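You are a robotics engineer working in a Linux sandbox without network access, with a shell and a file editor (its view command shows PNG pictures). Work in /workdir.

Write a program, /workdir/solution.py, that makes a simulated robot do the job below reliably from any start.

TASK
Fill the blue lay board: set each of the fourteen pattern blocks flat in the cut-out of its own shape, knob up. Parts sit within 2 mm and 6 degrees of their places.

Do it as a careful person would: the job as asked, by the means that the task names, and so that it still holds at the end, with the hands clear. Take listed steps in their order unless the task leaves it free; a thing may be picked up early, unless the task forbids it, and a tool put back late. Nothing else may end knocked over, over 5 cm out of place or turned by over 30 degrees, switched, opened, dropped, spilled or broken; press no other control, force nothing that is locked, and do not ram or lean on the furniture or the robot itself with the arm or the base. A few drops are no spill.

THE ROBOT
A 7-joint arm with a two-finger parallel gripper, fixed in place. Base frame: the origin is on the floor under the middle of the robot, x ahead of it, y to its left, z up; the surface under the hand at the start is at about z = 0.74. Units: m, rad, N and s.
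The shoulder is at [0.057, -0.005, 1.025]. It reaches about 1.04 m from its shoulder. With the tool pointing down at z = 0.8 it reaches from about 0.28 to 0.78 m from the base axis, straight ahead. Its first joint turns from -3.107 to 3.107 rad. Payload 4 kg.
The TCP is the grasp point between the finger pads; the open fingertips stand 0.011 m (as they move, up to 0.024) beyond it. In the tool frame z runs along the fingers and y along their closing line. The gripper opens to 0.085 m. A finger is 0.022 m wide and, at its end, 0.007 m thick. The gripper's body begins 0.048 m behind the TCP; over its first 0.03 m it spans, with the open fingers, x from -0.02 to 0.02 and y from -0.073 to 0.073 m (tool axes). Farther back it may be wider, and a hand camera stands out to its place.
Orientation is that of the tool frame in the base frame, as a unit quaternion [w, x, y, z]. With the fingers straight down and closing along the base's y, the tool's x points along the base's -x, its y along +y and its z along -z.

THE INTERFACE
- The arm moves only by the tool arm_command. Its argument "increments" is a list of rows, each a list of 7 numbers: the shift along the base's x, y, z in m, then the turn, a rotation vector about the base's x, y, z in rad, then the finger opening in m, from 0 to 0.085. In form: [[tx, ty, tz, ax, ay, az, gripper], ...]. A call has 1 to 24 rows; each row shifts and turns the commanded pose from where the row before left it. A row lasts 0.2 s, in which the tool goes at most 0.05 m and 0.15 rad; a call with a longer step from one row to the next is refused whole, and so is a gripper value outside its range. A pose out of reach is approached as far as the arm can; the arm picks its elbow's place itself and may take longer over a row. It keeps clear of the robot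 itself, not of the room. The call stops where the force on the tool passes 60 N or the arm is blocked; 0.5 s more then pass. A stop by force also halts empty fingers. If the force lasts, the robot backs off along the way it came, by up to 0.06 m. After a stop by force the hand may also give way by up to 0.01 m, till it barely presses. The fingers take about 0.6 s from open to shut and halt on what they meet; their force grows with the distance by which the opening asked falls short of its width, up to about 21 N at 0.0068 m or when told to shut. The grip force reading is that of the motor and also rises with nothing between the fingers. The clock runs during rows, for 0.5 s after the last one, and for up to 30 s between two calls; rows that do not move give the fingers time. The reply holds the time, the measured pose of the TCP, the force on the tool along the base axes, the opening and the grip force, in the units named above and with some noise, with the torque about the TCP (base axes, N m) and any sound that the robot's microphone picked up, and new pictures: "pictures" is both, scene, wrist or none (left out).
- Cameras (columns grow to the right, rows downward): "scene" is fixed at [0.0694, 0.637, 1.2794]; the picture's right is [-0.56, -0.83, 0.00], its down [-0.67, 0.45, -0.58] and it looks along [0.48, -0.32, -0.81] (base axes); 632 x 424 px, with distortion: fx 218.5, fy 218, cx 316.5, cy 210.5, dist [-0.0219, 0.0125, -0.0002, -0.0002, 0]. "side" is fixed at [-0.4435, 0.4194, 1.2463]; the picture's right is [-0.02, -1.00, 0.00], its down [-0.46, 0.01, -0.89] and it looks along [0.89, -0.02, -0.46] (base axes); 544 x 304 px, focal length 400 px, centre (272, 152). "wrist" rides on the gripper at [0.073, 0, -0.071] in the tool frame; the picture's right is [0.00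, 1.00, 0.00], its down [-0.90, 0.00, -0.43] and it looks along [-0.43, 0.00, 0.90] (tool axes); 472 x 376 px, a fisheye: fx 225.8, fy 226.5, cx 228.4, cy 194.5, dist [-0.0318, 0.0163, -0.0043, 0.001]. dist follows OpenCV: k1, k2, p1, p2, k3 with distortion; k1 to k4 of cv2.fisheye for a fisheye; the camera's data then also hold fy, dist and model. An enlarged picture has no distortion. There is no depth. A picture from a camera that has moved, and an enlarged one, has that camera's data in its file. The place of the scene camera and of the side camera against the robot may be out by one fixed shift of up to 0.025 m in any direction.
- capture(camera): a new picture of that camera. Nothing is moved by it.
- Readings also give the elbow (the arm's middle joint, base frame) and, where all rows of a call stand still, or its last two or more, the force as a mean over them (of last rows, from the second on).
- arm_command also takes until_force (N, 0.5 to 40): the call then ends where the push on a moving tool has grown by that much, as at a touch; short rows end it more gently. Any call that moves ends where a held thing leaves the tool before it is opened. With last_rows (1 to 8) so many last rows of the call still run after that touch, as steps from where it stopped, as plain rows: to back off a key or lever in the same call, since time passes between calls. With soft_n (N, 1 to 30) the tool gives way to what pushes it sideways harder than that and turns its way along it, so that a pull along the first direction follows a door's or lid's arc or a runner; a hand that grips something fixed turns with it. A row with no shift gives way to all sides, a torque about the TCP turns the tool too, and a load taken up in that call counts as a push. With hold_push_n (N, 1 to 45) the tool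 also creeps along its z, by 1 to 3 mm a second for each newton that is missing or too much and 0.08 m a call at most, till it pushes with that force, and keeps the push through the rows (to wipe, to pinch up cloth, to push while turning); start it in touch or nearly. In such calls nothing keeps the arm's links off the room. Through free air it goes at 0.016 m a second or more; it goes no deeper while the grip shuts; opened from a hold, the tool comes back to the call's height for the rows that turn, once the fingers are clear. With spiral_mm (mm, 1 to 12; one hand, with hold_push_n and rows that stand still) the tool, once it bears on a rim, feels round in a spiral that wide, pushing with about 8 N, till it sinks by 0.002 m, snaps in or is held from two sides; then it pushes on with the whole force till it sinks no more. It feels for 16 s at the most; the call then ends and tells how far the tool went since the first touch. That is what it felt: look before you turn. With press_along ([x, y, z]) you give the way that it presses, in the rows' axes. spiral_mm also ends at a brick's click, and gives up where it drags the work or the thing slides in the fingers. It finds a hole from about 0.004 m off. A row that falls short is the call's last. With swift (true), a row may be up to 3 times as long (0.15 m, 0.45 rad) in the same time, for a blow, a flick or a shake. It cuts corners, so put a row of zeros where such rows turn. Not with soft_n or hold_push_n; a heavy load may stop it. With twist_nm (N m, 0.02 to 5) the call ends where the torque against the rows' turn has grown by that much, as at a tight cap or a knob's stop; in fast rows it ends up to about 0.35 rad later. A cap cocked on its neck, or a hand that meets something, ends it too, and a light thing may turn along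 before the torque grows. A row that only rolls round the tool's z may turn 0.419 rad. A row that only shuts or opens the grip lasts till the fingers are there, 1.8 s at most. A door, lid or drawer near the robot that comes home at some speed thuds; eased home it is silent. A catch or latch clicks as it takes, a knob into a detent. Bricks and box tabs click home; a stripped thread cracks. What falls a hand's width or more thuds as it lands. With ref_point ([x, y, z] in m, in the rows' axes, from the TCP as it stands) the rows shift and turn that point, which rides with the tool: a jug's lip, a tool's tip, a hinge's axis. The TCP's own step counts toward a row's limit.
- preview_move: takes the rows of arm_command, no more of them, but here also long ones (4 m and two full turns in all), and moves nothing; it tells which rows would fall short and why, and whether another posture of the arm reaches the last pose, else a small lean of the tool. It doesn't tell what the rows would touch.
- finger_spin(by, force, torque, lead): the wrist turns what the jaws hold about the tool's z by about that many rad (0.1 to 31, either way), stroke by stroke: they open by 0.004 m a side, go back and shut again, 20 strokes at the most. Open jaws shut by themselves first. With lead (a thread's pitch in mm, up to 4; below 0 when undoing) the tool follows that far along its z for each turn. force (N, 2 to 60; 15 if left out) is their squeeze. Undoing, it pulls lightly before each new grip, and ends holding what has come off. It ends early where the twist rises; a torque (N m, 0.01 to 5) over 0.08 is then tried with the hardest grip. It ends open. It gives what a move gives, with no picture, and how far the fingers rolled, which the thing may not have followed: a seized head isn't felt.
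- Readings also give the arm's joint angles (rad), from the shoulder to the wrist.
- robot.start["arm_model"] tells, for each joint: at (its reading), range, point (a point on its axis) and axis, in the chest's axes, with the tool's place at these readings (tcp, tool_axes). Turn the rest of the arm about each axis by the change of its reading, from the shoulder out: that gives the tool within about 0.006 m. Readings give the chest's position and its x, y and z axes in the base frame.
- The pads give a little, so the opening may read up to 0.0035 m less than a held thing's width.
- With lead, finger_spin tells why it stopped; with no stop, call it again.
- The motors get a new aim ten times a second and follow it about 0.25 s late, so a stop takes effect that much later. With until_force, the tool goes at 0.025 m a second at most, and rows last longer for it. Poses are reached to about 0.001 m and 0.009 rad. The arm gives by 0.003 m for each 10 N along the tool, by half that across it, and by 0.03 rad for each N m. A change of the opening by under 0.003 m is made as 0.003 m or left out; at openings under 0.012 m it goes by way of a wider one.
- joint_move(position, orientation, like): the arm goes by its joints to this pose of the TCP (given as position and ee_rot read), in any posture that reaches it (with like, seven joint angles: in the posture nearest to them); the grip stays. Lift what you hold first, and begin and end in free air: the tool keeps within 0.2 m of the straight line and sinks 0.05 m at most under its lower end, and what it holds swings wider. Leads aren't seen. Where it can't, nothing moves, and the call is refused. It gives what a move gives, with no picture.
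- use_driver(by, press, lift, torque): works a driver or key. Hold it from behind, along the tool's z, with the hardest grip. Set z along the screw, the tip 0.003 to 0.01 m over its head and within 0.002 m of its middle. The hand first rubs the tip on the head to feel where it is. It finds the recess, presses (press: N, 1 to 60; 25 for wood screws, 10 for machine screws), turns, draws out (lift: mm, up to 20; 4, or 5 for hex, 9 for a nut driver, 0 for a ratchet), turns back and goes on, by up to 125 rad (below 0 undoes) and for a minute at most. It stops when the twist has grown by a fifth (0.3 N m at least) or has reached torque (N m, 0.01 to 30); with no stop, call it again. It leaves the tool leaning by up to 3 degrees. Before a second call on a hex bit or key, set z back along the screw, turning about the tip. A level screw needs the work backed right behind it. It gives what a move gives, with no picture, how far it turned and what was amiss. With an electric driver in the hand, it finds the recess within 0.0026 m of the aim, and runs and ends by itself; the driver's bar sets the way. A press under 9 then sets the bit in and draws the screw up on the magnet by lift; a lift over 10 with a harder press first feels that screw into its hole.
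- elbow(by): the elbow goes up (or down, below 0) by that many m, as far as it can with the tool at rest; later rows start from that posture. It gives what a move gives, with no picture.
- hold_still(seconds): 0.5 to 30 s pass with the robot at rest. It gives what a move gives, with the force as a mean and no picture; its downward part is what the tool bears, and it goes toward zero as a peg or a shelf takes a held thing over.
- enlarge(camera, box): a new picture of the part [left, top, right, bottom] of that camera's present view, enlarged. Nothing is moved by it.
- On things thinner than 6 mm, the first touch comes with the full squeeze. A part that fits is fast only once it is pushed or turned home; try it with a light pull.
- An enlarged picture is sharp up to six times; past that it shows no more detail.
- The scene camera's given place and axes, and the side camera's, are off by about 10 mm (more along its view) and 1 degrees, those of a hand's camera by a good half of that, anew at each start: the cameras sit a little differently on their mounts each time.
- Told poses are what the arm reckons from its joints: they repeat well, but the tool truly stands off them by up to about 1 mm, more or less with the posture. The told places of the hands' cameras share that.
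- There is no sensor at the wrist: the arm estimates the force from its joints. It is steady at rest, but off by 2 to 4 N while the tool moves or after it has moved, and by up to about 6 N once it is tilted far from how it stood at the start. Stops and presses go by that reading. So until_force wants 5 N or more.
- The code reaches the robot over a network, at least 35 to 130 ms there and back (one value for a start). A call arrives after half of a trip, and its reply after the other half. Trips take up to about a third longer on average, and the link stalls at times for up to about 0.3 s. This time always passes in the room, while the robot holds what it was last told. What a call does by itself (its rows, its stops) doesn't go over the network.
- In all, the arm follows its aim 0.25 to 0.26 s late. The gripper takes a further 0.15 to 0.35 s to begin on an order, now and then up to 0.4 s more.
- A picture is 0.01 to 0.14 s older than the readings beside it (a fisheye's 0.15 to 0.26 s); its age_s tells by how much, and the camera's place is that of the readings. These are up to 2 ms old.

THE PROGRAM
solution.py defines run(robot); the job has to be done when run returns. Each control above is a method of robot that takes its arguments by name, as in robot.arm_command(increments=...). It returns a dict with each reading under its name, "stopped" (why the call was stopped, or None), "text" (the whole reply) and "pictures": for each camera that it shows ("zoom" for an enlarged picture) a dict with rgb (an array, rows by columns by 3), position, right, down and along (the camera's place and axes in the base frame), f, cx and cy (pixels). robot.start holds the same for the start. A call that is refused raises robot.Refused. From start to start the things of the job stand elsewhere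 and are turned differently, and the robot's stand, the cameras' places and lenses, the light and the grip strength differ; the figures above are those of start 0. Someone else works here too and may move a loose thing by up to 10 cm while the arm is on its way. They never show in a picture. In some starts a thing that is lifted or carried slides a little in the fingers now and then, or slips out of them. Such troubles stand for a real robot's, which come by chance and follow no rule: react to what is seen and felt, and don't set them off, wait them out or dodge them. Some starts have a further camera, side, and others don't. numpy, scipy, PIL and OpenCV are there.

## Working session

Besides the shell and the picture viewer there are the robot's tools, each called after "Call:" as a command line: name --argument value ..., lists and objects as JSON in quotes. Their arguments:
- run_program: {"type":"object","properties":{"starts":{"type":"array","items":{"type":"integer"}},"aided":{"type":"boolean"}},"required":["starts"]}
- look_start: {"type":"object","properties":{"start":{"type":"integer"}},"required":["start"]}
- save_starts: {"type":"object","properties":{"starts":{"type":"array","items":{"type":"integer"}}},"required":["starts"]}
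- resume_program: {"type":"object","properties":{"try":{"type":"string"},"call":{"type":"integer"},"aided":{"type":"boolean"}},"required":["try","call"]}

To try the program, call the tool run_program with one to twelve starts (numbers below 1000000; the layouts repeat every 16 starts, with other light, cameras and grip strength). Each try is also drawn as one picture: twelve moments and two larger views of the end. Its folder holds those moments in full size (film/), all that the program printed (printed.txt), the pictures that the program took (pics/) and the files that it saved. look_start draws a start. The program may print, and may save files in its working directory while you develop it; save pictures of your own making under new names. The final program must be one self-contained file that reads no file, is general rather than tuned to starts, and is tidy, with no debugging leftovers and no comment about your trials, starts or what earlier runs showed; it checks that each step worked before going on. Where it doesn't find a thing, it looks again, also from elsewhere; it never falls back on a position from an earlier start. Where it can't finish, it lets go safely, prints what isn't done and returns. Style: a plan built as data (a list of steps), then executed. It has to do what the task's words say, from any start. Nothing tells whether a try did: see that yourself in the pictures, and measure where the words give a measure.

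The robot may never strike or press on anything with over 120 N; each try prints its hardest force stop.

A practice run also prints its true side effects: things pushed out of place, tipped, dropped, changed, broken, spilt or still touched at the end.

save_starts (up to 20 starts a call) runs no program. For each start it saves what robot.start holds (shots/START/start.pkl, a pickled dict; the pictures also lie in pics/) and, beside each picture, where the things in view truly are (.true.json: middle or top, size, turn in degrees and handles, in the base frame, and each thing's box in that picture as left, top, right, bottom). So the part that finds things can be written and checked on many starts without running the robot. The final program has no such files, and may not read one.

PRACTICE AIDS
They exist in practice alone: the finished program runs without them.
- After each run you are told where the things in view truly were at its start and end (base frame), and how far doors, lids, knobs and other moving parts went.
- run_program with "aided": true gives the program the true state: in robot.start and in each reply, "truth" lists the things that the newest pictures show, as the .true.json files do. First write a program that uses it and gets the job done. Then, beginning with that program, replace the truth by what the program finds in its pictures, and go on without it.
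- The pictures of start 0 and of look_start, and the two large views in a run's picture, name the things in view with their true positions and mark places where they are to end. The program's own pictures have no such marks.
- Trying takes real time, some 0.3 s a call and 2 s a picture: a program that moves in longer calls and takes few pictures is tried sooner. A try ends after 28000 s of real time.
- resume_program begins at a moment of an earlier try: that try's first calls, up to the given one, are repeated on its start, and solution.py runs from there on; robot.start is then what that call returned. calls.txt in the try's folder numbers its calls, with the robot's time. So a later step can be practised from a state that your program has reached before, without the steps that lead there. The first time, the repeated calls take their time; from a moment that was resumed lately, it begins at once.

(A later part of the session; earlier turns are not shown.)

```bash
cd /workdir; ls runs/038_start5013/pics | wc -l; ls runs/038_start5013/pics | sed 's/_.*//' | tr '\n' ' '; echo; sed -n 1,5p runs/038_start5013/calls.txt
```

```text
730
000 000 000 000 000 000 004 004 005 005 006 006 007 007 008 008 009 009 010 010 011 011 012 012 013 013 014 014 015 015 016 016 018 018 019 019 020 020 024 024 029 029 033 033 038 038 042 042 047 047 051 051 055 055 060 060 066 066 070 070 075 075 079 079 084 084 088 088 092 092 098 098 1000 1000 1003 1003 1007 1007 1012 1012 1025 1025 1029 1029 102 102 1036 1036 1038 1038 1040 1040 1044 1044 1046 1046 1049 1049 1053 1053 1057 1057 1065 1065 1067 1067 1069 1069 1072 1072 1076 1076 107 107 1080 1080 1087 1087 1089 1089 1091 1091 1094 1094 1098 1098 1104 1104 1112 1112 1114 1114 1116 1116 1119 1119 1123 1123 1127 1127 1134 1134 1136 1136 1138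 1138 1140 1140 1142 1142 1145 1145 1149 1149 1155 1155 1163 1163 1165 1165 1167 1167 116 116 1170 1170 1174 1174 1178 1178 1186 1186 1188 1188 1190 1190 1193 1193 1197 1197 119 119 1201 1201 1216 1216 121 121 1220 1220 1227 1227 1229 1229 1231 1231 1234 1234 1238 1238 1242 1242 1247 1247 125 125 1260 1260 1265 1265 1272 1272 1274 1274 1276 1276 1279 1279 1283 1283 1287 1287 1291 1291 1295 1295 1299 1299 129 129 1303 1303 1307 1307 134 134 143 143 145 145 147 147 149 149 153 153 157 157 162 162 170 170 172 172 174 174 177 177 180 180 182 182 185 185 187 187 191 191 193 193 195 195 198 198 200 200 203 203 206 206 208 208 210 210 223 223 228 228 232 232 236 236 240 240 245 245 249 249 253 253 261 261 263 263 265 265 268 268 272 272 277 277 284 284 287 287 289 289 292 292 294 294 297 297 299 299 302 302 304 304 308 308 310 310 312 312 315 315 317 317 320 320 324 324 329 329 333 333 337 337 341 341 345 345 349 349 354 354 361 361 363 363 365 365 368 368 371 371 374 374 376 376 379 379 381 381 384 384 386 386 389 389 391 391 404 404 408 408 412 412 416 416 421 421 425 425 429 429 434 434 441 441 443 443 445 445 447 447 449 449 451 451 454 454 457 457 460 460 462 462 464 464 467 467 469 469 472 472 474 474 477 477 479 479 492 492 496 496 500 500 504 504 508 508 512 512 517 517 522 522 529 529 531 531 533 533 535 535 538 538 540 540 543 543 545 545 549 549 551 551 554 554 559 559 563 563 567 567 571 571 575 575 579 579 583 583 588 588 595 595 597 597 599 599 602 602 604 604 607 607 609 609 612 612 614 614 617 617 619 619 623 623 625 625 628 628 633 633 637 637 641 641 645 645 649 649 653 653 657 657 662 662 669 669 671 671 673 673 676 676 678 678 680 680 683 683 685 685 688 688 690 690 693 693 695 695 698 698 701 701 713 713 717 717 721 721 725 725 729 729 733 733 737 737 742 742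 749 749 751 751 753 753 755 755 757 757 760 760 762 762 765 765 767 767 770 770 775 775 779 779 784 784 788 788 792 792 796 796 800 800 804 804 811 811 813 813 815 815 817 817 820 820 822 822 824 824 826 826 829 829 831 831 834 834 836 836 839 839 841 841 843 843 846 846 848 848 851 851 853 853 865 865 866 866 870 870 874 874 878 878 882 882 887 887 891 891 895 895 902 902 904 904 907 907 909 909 911 911 914 914 916 916 919 919 921 921 923 923 925 925 928 928 930 930 933 933 935 935 938 938 940 940 942 942 944 944 956 956 957 957 961 961 965 965 970 970 974 974 978 978 982 982 986 986 994 994 996 996 998 998 
1 0.1 s preview_move
2 0.2 s preview_move
3 4.0 s arm_command
4 4.0 s capture
5 4.1 s enlarge
```

View /workdir/runs/038_start5013/film.png

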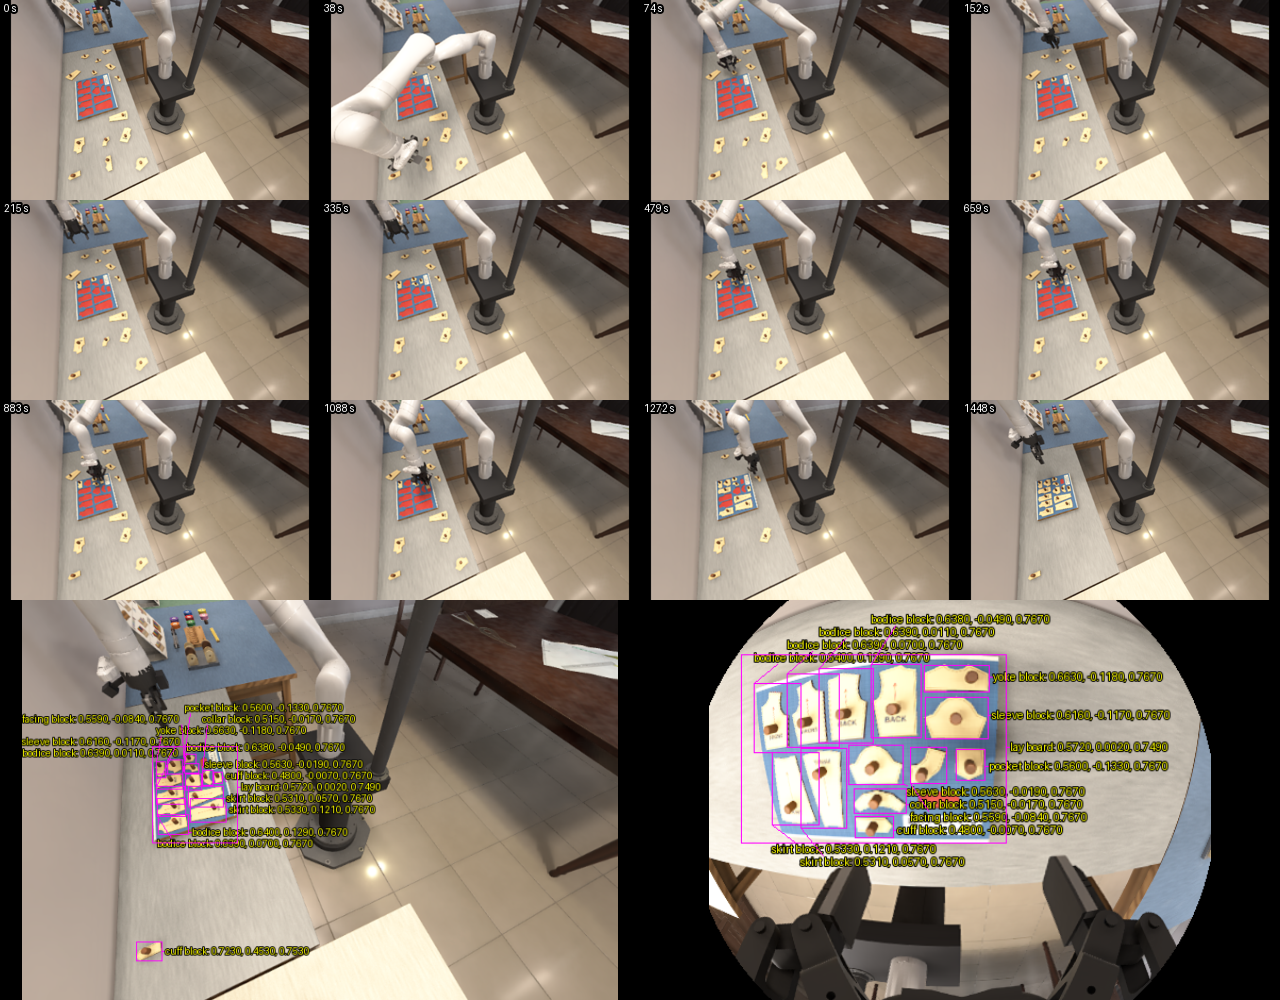

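```bash
cd /workdir && cp final_solution.py fallback_final_v3.py && md5sum solution.py final_solution.py && cat runs/038_start5013/printed.txt && ls runs/038_start5013 && wc -l src/*.py && cat sheet.py && cat build.sh
```

```text
8a513228816c1af8c70cd09763a8ecda  solution.py
8a513228816c1af8c70cd09763a8ecda  final_solution.py
pick: a block was moved
insert: a block does not go into its cut-out
check: a block does not lie flat in its cut-out
insert: a block does not go into its cut-out
insert: a block does not go into its cut-out
check: a block does not lie flat in its cut-out
check: a block does not lie flat in its cut-out
insert: a block does not go into its cut-out
check: a block does not lie flat in its cut-out
insert: a block does not go into its cut-out
insert: a block does not go into its cut-out
identify: no block where one was expected
Not done: no block lies flat in the cut-outs at [[0.515, -0.094]].
calls.txt
film
film.png
pics
printed.txt
solution.py
   33 src/a_head.py
   99 src/b_geom.py
  227 src/c_view.py
  110 src/d_board.py
  216 src/e_block.py
  260 src/f_arm.py
  614 src/g_job.py
   67 src/h_plan.py
 1626 total
import sys,cv2,glob,json,numpy as np,os
def sheet(files,out,cols=4,w=320,h=300):
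    ims=[]
    for f in files:
        im=cv2.imread(f); s=min(w/im.shape[1],h/im.shape[0]); im=cv2.resize(im,None,fx=s,fy=s,interpolation=cv2.INTER_AREA)
        im=np.pad(im,((0,h-im.shape[0]),(0,w-im.shape[1]),(0,0))); cv2.putText(im,os.path.basename(f)[:3],(3,16),0,0.55,(0,0,255),2); ims.append(im)
    while len(ims)%cols: ims.append(np.zeros_like(ims[0]))
    cv2.imwrite(out,np.vstack([np.hstack(ims[i:i+cols]) for i in range(0,len(ims),cols)]))
if __name__=='__main__':
    sheet([glob.glob(f'runs/{sys.argv[1]}/pics/{int(n):03d}_*.png')[0] for n in sys.argv[2:]],'/tmp/a.png')
#!/bin/bash
cd /workdir; cat src/[a-z]_*.py > sol.py; cp sol.py solution.py; [ -n "$1" ] && cat $1 >> solution.py; python3 -m pyflakes solution.py 2>/dev/null; python3 -c "import ast;ast.parse(open('solution.py').read())"
```

```bash
cd /workdir && cat src/a_head.py src/b_*.py src/c_view.py
```

```text
"""Fill the lay board with its fourteen pattern blocks.

The board is read from several sides, which gives the outline of each cut-out
and the true mount of the hand camera.  Each loose block is then matched to an
outline, taken by its knob, lined up over its cut-out with block and board in
one picture, lowered in and checked.  Units: m, rad, N.
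"""
from dataclasses import dataclass
from itertools import islice, product
from typing import Callable

import cv2
import numpy as np
from scipy import fft, ndimage
from scipy.optimize import least_squares
from scipy.spatial import cKDTree
from scipy.spatial.transform import Rotation

# The bench and the parts.
BLOCK_COUNT = 14
BENCH_Z = 0.740
BENCH_HALF = np.array([0.60, 0.225])    # along and across; a wall runs behind it
BOARD_HALF = np.array([0.166, 0.119])   # the board lies in the middle of the bench
BOARD_Z = BENCH_Z + 0.018
RECESS = 0.004                          # depth of a cut-out
THICKNESS = 0.006                       # of a block, without its knob
PLAY = 0.0008                           # between a block and the rim of its cut-out
SEAM = 0.0028                           # from that rim to the line printed on the block
KNOB_RADIUS = 0.0065
KNOB_HEIGHT = 0.020
LYING_Z = BENCH_Z + THICKNESS           # top face of a block on the bench
SEATED_Z = BOARD_Z - RECESS + THICKNESS  # and of one in its cut-out


# ---------------------------------------------------------------- geometry

def turn(vector):
    return Rotation.from_rotvec(vector).as_matrix()


def frame(position=(0, 0, 0), rotation=np.eye(3)):
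    pose = np.eye(4)
    pose[:3, :3], pose[:3, 3] = rotation, position
    return pose


def nudge(step):
    """The pose for a shift and a rotation vector, six numbers."""
    return frame(step[:3], turn(step[3:]))


def flat(xy, z, yaw=0.0):
    return frame((xy[0], xy[1], z), turn((0, 0, yaw)))


def raised(pose, height):
    return frame((0, 0, height)) @ pose


def carry(pose, points):
    """Points given in a frame, in the frame's parent; 2-d points lie at z = 0."""
    points = np.asarray(points, float)
    return points @ pose[:3, :points.shape[-1]].T + pose[:3, 3]


def at_height(xy, z):
    xy = np.asarray(xy, float)
    return np.concatenate([xy, np.full(xy.shape[:-1] + (1,), z)], axis=-1)


def heading(pose):
    return np.arctan2(pose[1, 0], pose[0, 0])


def tilt(pose):
    return np.arccos(min(abs(pose[2, 2]), 1.0))


def wrap(angle):
    return (angle + np.pi) % (2 * np.pi) - np.pi


def ring(radius, count=16):
    angles = np.arange(count) * 2 * np.pi / count
    return radius * np.c_[np.cos(angles), np.sin(angles)]


def rectangle(half):
    return np.array([(1, 1), (1, -1), (-1, -1), (-1, 1)]) * half


def area_and_middle(points):
    """Signed area and centroid of a polygon."""
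    here = points[:, :2]
    there = np.roll(here, -1, axis=0)
    cross = here[:, 0] * there[:, 1] - there[:, 0] * here[:, 1]
    return cross.sum() / 2, cross @ (here + there) / (3 * cross.sum())


class Outline:
    """A closed curve: evenly spaced points with their outward normals."""

    def __init__(self, points, spacing=0.0005):
        points = points[:, :2] if area_and_middle(points)[0] > 0 else points[::-1, :2]
        loop = np.vstack([points, points[:1]])
        run = np.r_[0, np.cumsum(np.linalg.norm(np.diff(loop, axis=0), axis=1))]
        marks = np.linspace(0, run[-1], int(run[-1] / spacing), endpoint=False)
        self.points = np.c_[np.interp(marks, run, loop[:, 0]), np.interp(marks, run, loop[:, 1])]
        along = ndimage.gaussian_filter1d(self.points, 1.6, axis=0, order=1, mode="wrap")
        self.normals = np.c_[along[:, 1], -along[:, 0]] / np.linalg.norm(along, axis=1)[:, None]
        self.area, self.middle = area_and_middle(self.points)

    def inset(self, depth):
        """Points and normals of the curve that much further in, corners left out."""
        points = self.points - depth * self.normals
        bend = np.sum(np.roll(self.normals, 2, axis=0) * np.roll(self.normals, -2, axis=0), axis=1)
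        keep = (bend > np.cos(0.3)) & (cKDTree(self.points).query(points)[0] > depth - 0.0001)
        return points[keep], self.normals[keep]


def by_cost(options):
    """The things of (cost, thing) pairs, cheapest first."""
    return [thing for _, thing in sorted(options, key=lambda option: option[0])]


def spread_out(places, gap, kept=()):
    """The places `kept`, and of the others those that lie more than `gap` from all before."""
    kept = list(kept)
    for place in places:
        if all(np.linalg.norm(place - other) > gap for other in kept):
            kept.append(place)
    return kept

# ---------------------------------------------------------------- pictures

def tint_of_grey(rgb, share=0.04):
    """A picture's colour cast, from what is nearly grey in it, if that is a large enough share."""
    pixels = rgb[::4, ::4].reshape(-1, 3).astype(np.float32)
    top, low = pixels.max(axis=1), pixels.min(axis=1)
    grey = pixels[(top > 45) & (top < 250) & (low > 0.76 * top)]
    if len(grey) < share * len(pixels):
        return np.ones(3, np.float32)
    return np.median(grey / grey.mean(axis=1, keepdims=True), axis=0)


class View:
    """A picture, freed of its colour cast, with its camera; `mount` corrects the told pose."""

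    def __init__(self, picture, mount=np.eye(4), tint=None):
        axes = np.c_[picture["right"], picture["down"], picture["along"]]
        self.told = frame(picture["position"], Rotation.from_matrix(axes).as_matrix())
        self.pose = self.told @ mount
        self.tint = tint_of_grey(picture["rgb"]) if tint is None else tint
        self.rgb = picture["rgb"] / self.tint
        self.size = np.array(self.rgb.shape[1::-1])
        self.focal = np.array([picture["f"], picture.get("fy", picture["f"])])
        self.centre = np.array([picture["cx"], picture["cy"]]) - 0.5
        self.model, self.dist = picture.get("model"), picture.get("dist")
        self.covered = np.zeros(self.rgb.shape[:2], np.uint8)   # pixels to be ignored

    def allow_for_shade(self):
        """Take the blue of the shade out of a picture that shows mostly bench."""
        self.rgb /= np.clip(tint_of_grey(self.rgb, 0.6), (0.88, 0.98, 1.0), (1.0, 1.02, 1.14))

    def project(self, points, pose=None):
        """Pixels of points in the base frame."""
        pose = self.pose if pose is None else pose
        rays = (points - pose[:3, 3]) @ pose[:3, :3]
        side, depth = rays[..., :2], rays[..., 2:]
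        if self.model == "fisheye":
            radius = np.maximum(np.linalg.norm(side, axis=-1, keepdims=True), 1e-9)
            angle = np.arctan2(radius, depth)
            plane = side / radius * angle * np.polyval(np.r_[self.dist[::-1], 1], angle ** 2)
        else:
            plane = side / np.maximum(depth, 1e-3)
            if self.model == "radial":
                square = np.sum(plane ** 2, axis=-1, keepdims=True)
                plane = plane * (1 + self.dist[0] * square + self.dist[1] * square ** 2)
        return plane * self.focal + self.centre

    def on_level(self, pixels, z):
        """Where the rays of pixels of an undistorted picture meet the height z."""
        rays = at_height((pixels - self.centre) / self.focal, 1.0) @ self.pose[:3, :3].T
        return self.pose[:3, 3] + rays * (z - self.pose[2, 3]) / rays[:, 2:]

    def shows(self, pixels, border=2):
        return np.all((pixels > border) & (pixels < self.size - 1 - border), axis=-1)

    def mask(self, polygons):
        """The pixels that polygons, given in the base frame, cover."""
        mask = np.zeros_like(self.covered)
        for polygon in polygons:
            cv2.fillPoly(mask, [np.round(np.clip(self.project(polygon), -1e4, 1e4)).astype(np.int32)], 1)
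        return mask

    def sees(self, points, hidden=0):
        """Which points lie in the picture, outside what is covered and a further mask."""
        pixels = self.project(points)
        free = self.shows(pixels, 6)
        columns, rows = np.round(pixels[free]).astype(int).T
        free[free] = cv2.dilate(self.covered | hidden, np.ones((7, 7)))[rows, columns] == 0
        return free

    def sample(self, image, points):
        """An image of this view at a 2-d array of points; zero outside it."""
        pixels = np.clip(self.project(points), -1e4, 1e4).astype(np.float32)
        return cv2.remap(image, pixels[..., 0], pixels[..., 1], cv2.INTER_LINEAR)

    def colours(self, points):
        return self.sample(self.rgb, points)


class Patch:
    """A square of a plane, as a grid of points."""

    def __init__(self, pose, cells, pitch):
        self.pose, self.cells, self.pitch = pose, cells, pitch
        ticks = (np.arange(cells) - cells // 2) * pitch
        self.points = carry(pose, np.stack(np.meshgrid(ticks, ticks), axis=-1))

    def local(self, cell):
        return (np.asarray(cell, float) - self.cells // 2) * self.pitch

    def draw(self, polygon):
        """How much of each cell a polygon, given in the plane's frame, covers."""
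        mask = np.zeros((self.cells, self.cells), np.uint8)
        corners = np.round((polygon / self.pitch + self.cells // 2) * 16).astype(np.int32)
        return cv2.fillPoly(mask, [corners], 255, cv2.LINE_8, 4) / np.float32(255)


def channels(rgb):
    return rgb[..., 0], rgb[..., 1], rgb[..., 2], rgb.sum(axis=-1) + 20


def is_blue(rgb):
    red, _, blue, total = channels(rgb)
    return blue - red > 0.08 * total


def is_red(rgb):
    red, green, blue, total = channels(rgb)
    return (red - green > 0.18 * total) & (green - blue < 0.08 * total)


def is_pale_wood(rgb):
    red, green, blue, total = channels(rgb)
    hue = np.interp(green, (215, 250), (0.05, 0.025))   # colours fade towards white
    return (green - blue > hue * total) & (green - blue > 1.15 * (red - green)) & (total > 110)


def is_same_wood(one, other):
    """Whether two colours are both pale wood, or at least of one and the same faint yellow."""
    hues = [(rgb[..., 1] - rgb[..., 2]) / channels(rgb)[3] for rgb in (one, other)]
    red, green, blue, total = channels((one + other) / 2)
    yellow = (green - blue > 0.022 * total) & (green - blue > 0.9 * (red - green)) & (total > 80)
    return (is_pale_wood(one) & is_pale_wood(other)) | (yellow & (np.abs(hues[0] - hues[1]) < 0.02))


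def is_dark_wood(rgb):
    red, green, blue, total = channels(rgb)
    return (red - green > 0.06 * total) & (red - green > 1.1 * (green - blue)) & ~is_red(rgb)


def is_tan_wood(rgb):
    """The colour of a block's sides and underside, between those of its top and its knob."""
    red, green, blue, total = channels(rgb)
    return (red - blue > 0.1 * total) & (np.abs((red - green) - 0.455 * (red - blue)) < 0.065 * (red - blue))


def summit(scores, allowed=None):
    """For each row, the place of its highest score, to a fraction of a step."""
    ranked = scores if allowed is None else np.where(allowed, scores, -np.inf)
    best = np.clip(ranked.argmax(axis=1), 1, scores.shape[1] - 2)
    rows = np.arange(len(scores))
    before, here, after = (scores[rows, best + k] for k in (-1, 0, 1))
    bend = np.minimum(before - 2 * here + after, -1e-9)
    return best, best + np.clip(0.5 * (before - after) / bend, -1, 1)


def profiles(view, points, normals, up, reach, margin):
    """Colours across a curve, in steps of a third of a pixel.

    They span `reach` (m) and `margin` pixels more to each side.  Also returns
    the length of a step at each point and the number of the middle step.
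    """
    here = view.project(points)
    across = view.project(points + 1e-4 * normals) - here
    sideways = np.cross(normals, up)
    along = view.project(points + 1e-4 * sideways) - here
    density = 1e4 * np.abs(across[:, 0] * along[:, 1] - across[:, 1] * along[:, 0]) \
        / np.linalg.norm(along, axis=1)
    step = 1 / (3 * np.maximum(density, 300))
    half = int(reach / np.median(step)) + 3 * margin
    lines = points[:, None] + normals[:, None] * np.outer(step, np.arange(-half, half + 1))[..., None]
    colours = sum(view.colours(lines + (k * step)[:, None, None] * sideways[:, None]) for k in (-3, 0, 3))
    return colours / 3, step, half


def find_rim(view, points, normals, up, reach):
    """How far along its normal each point lies from the edge of the board's blue."""
    colours, step, half = profiles(view, points, normals, up, reach, 5)
    slope = ndimage.gaussian_filter1d(colours[..., 2] - colours[..., 0], 2.2, axis=1, order=1)
    red, _, blue, total = channels(colours)
    allowed = np.roll(is_blue(colours), -9, axis=1) & np.roll(red - blue > 0.05 * total, 9, axis=1)
    allowed[:, :9] = allowed[:, -9:] = False
    best, place = summit(slope, allowed)
    rows = np.arange(len(points))
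    found = allowed[rows, best] & (slope[rows, best] > 1.5) & (np.abs(place - best) < 0.9)
    return (place - half) * step, found


def find_seam(view, points, normals, up, reach):
    """How far along its normal each point lies from a thin dark line on pale wood."""
    colours, step, half = profiles(view, points, normals, up, reach, 4)
    light = ndimage.gaussian_filter1d(colours.sum(axis=-1), 1.5, axis=1) + 20
    inner, outer = np.roll(light, 8, axis=1), np.roll(light, -8, axis=1)
    low, high = np.minimum(inner, outer), np.maximum(inner, outer)
    allowed = is_same_wood(np.roll(colours, 8, axis=1), np.roll(colours, -8, axis=1))
    allowed &= (light < 0.975 * low) & (low > 0.8 * high)
    allowed[:, :8] = allowed[:, -8:] = False
    best, place = summit((inner + outer) / (2 * light), allowed)
    found = allowed[np.arange(len(points)), best] & (np.abs(place - best) < 0.9)
    return (place - half) * step, found


def fit_curves(view, pose, curves, slack, reaches):
    """Move `pose` until curves, given in its frame, lie on what the picture shows.

    Each curve is (points, normals, finder).  `slack` is how far the pose may be
    off: three shifts and three turns in its frame.  Returns the pose and which
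    points were seen where it puts them.
    """
    points, normals = (np.vstack([curve[part] for curve in curves]) for part in (0, 1))
    step, seen = np.zeros(6), np.zeros(len(points), bool)
    for reach in reaches:
        guess = pose @ nudge(step)
        up = guess[:3, 2]
        offset, found = np.hstack([finder(view, carry(guess, part), ways @ guess[:3, :2].T, up, reach)
                                   for part, ways, finder in curves])
        found = found > 0
        if found.sum() < 20:
            return guess, np.zeros(len(points), bool)
        places, ways = carry(guess, points[found]), normals[found] @ guess[:3, :2].T
        wanted = view.project(places + offset[found, None] * ways)
        along = view.project(places + 1e-4 * np.cross(up, ways)) - view.project(places)
        across = np.c_[along[:, 1], -along[:, 0]] / np.linalg.norm(along, axis=1)[:, None]
        scale = max(0.3, 0.3 * reach * view.focal[0] / np.linalg.norm(guess[:3, 3] - view.pose[:3, 3]))

        def misses(step):
            return np.sum((view.project(carry(pose @ nudge(step), points[found])) - wanted) * across, axis=1)

        def costs(step):    # neighbouring points err alike, so each counts for little
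            miss = misses(step)
            return np.r_[0.3 * np.sign(miss) * np.sqrt(np.log1p((miss / scale) ** 2)), step / slack]

        step = least_squares(costs, step, x_scale=1e-3, method="lm", max_nfev=150).x
        seen = found.copy()
        seen[found] = np.abs(misses(step)) < 0.9
    return pose @ nudge(step), seen
```

```bash
cd /workdir && cat src/d_board.py
```

```text
# ---------------------------------------------------------------- the board

def spot_board(view):
    """The board's frame (y away from the robot), roughly, or None."""
    patch = Patch(flat((0.4, 0.0), BOARD_Z), 600, 0.003)
    colours = view.colours(patch.points)
    red, blue = is_red(colours), is_blue(colours)
    mask = cv2.morphologyEx((red | blue).astype(np.uint8), cv2.MORPH_CLOSE, np.ones((5, 5)))
    mask = ndimage.binary_fill_holes(mask).astype(np.uint8)
    count, labels = cv2.connectedComponents(cv2.morphologyEx(mask, cv2.MORPH_OPEN, np.ones((5, 5))))
    for label in range(1, count):
        region = labels == label
        if (red | is_pale_wood(colours))[region].mean() < 0.25 or blue[region].mean() < 0.03:
            continue
        middle, sides, angle = cv2.minAreaRect(patch.points[region][:, :2].astype(np.float32))
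        if np.all(np.abs(np.sort(sides)[::-1] / (2 * BOARD_HALF) - 1) < 0.25):
            yaw = np.radians(angle) + (np.pi / 2 if sides[0] < sides[1] else 0)
            away = np.dot(middle, (-np.sin(yaw), np.cos(yaw))) > 0
            return flat(middle, BOARD_Z, yaw if away else yaw + np.pi)
    return None


def trace_rim(view, outline, reach):
    """An outline on the board's top, moved onto the rim that the picture shows."""
    points, normals = at_height(outline.points, BOARD_Z), at_height(outline.normals, 0)
    offset, found = find_rim(view, points, normals, (0, 0, 1), reach)
    if found.mean() < 0.8:
        return None
    return Outline((outline.points + offset[:, None] * outline.normals)[found])


def find_cutouts(view):
    """Outlines of the empty cut-outs that an undistorted picture shows whole."""
    colours = cv2.GaussianBlur(view.rgb, (0, 0), 0.7)
    blue, red = colours[..., 2] > colours[..., 0], is_red(colours)
    count, labels = cv2.connectedComponents((~blue).astype(np.uint8), connectivity=4)
    outlines = []
    for label in np.flatnonzero(np.bincount(labels.ravel())[1:] > 100) + 1:
        region = labels == label
        edge = max(cv2.findContours(region.astype(np.uint8), cv2.RETR_EXTERNAL,
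                                    cv2.CHAIN_APPROX_NONE)[0], key=len)[:, 0].astype(float)
        if red[region].mean() > 0.4 and view.shows(edge, 4).all():
            edge = ndimage.gaussian_filter1d(edge, 1.2, axis=0, mode="wrap")
            outlines.append(trace_rim(view, Outline(view.on_level(edge, BOARD_Z)), 0.0005))
    return [outline for outline in outlines if outline and 4e-4 < outline.area < 0.01]


def pair_up(points, reference):
    """For each point, the number of its counterpart in a shifted copy of the set."""
    tree = cKDTree(reference)
    shifts = (reference[None] - points[:, None]).reshape(-1, 2)
    shift = min(shifts, key=lambda s: np.minimum(tree.query(points + s)[0], 0.015).sum())
    return tree.query(points + shift)[1]


def calibrate(views):
    """The camera's mount error from views of the whole board from several sides.

    Each view's pose is corrected too, as the arm stands a little off its
    readings.  Returns the mount and the remaining error in pixels.
    """
    count, give = len(views), np.array([0.0007] * 3 + [0.0015] * 3)
    unknown = None
    for _ in range(2):
        middles = [np.array([outline.middle for outline in find_cutouts(view)]) for view in views]
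        if unknown is None:
            reference = max(middles, key=len)
            unknown = np.r_[np.zeros(6 + 6 * count), reference.ravel()]
        numbers = [pair_up(points, reference) for points in middles]
        pixels = [view.project(at_height(points, BOARD_Z)) for view, points in zip(views, middles)]

        def costs(unknown):
            mount, sways = unknown[:6], unknown[6:6 + 6 * count].reshape(count, 6)
            places = at_height(unknown[6 + 6 * count:].reshape(-1, 2), BOARD_Z)
            misses = [view.project(places[number], view.told @ nudge(mount + sway)) - seen
                      for view, sway, number, seen in zip(views, sways, numbers, pixels)]
            return np.r_[np.vstack(misses).ravel() / 0.08, (sways / give).ravel(), mount / 0.015]

        unknown = least_squares(costs, unknown, x_scale=1e-3, loss="soft_l1", f_scale=3).x
        for view, sway in zip(views, unknown[6:6 + 6 * count].reshape(count, 6)):
            view.pose = view.told @ nudge(unknown[:6] + sway)
    error = 0.08 * np.sqrt(np.mean(costs(unknown)[:-6 - 6 * count] ** 2))
    return nudge(unknown[:6]), error



def tiles(outlines):
    """Groups of neighbouring outlines, each small enough for one sharp picture: (numbers, points)."""
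    groups = []
    for number in np.argsort([-outline.area for outline in outlines]):
        points = (outlines[number].points + 0.006 * outlines[number].normals)[::6]
        sizes = [cv2.minEnclosingCircle(np.vstack([others, points]).astype(np.float32))[1] for _, others in groups]
        if sizes and min(sizes) < 0.085:
            numbers, others = groups.pop(np.argmin(sizes))
            groups.append((numbers + [number], np.vstack([others, points])))
        else:
            groups.append(([number], points))
    return [(numbers, at_height(points, BOARD_Z)) for numbers, points in groups]


def sharpen(outline, views):
    """An outline traced again in the sharpest picture that holds it whole."""
    points = at_height(outline.points, BOARD_Z)
    for view in sorted(views, key=lambda view: -view.focal[0]):
        if view.shows(view.project(points), 7).all():
            for reach in (0.001, 0.0003):
                outline = trace_rim(view, outline, reach) or outline
            break
    return outline
```

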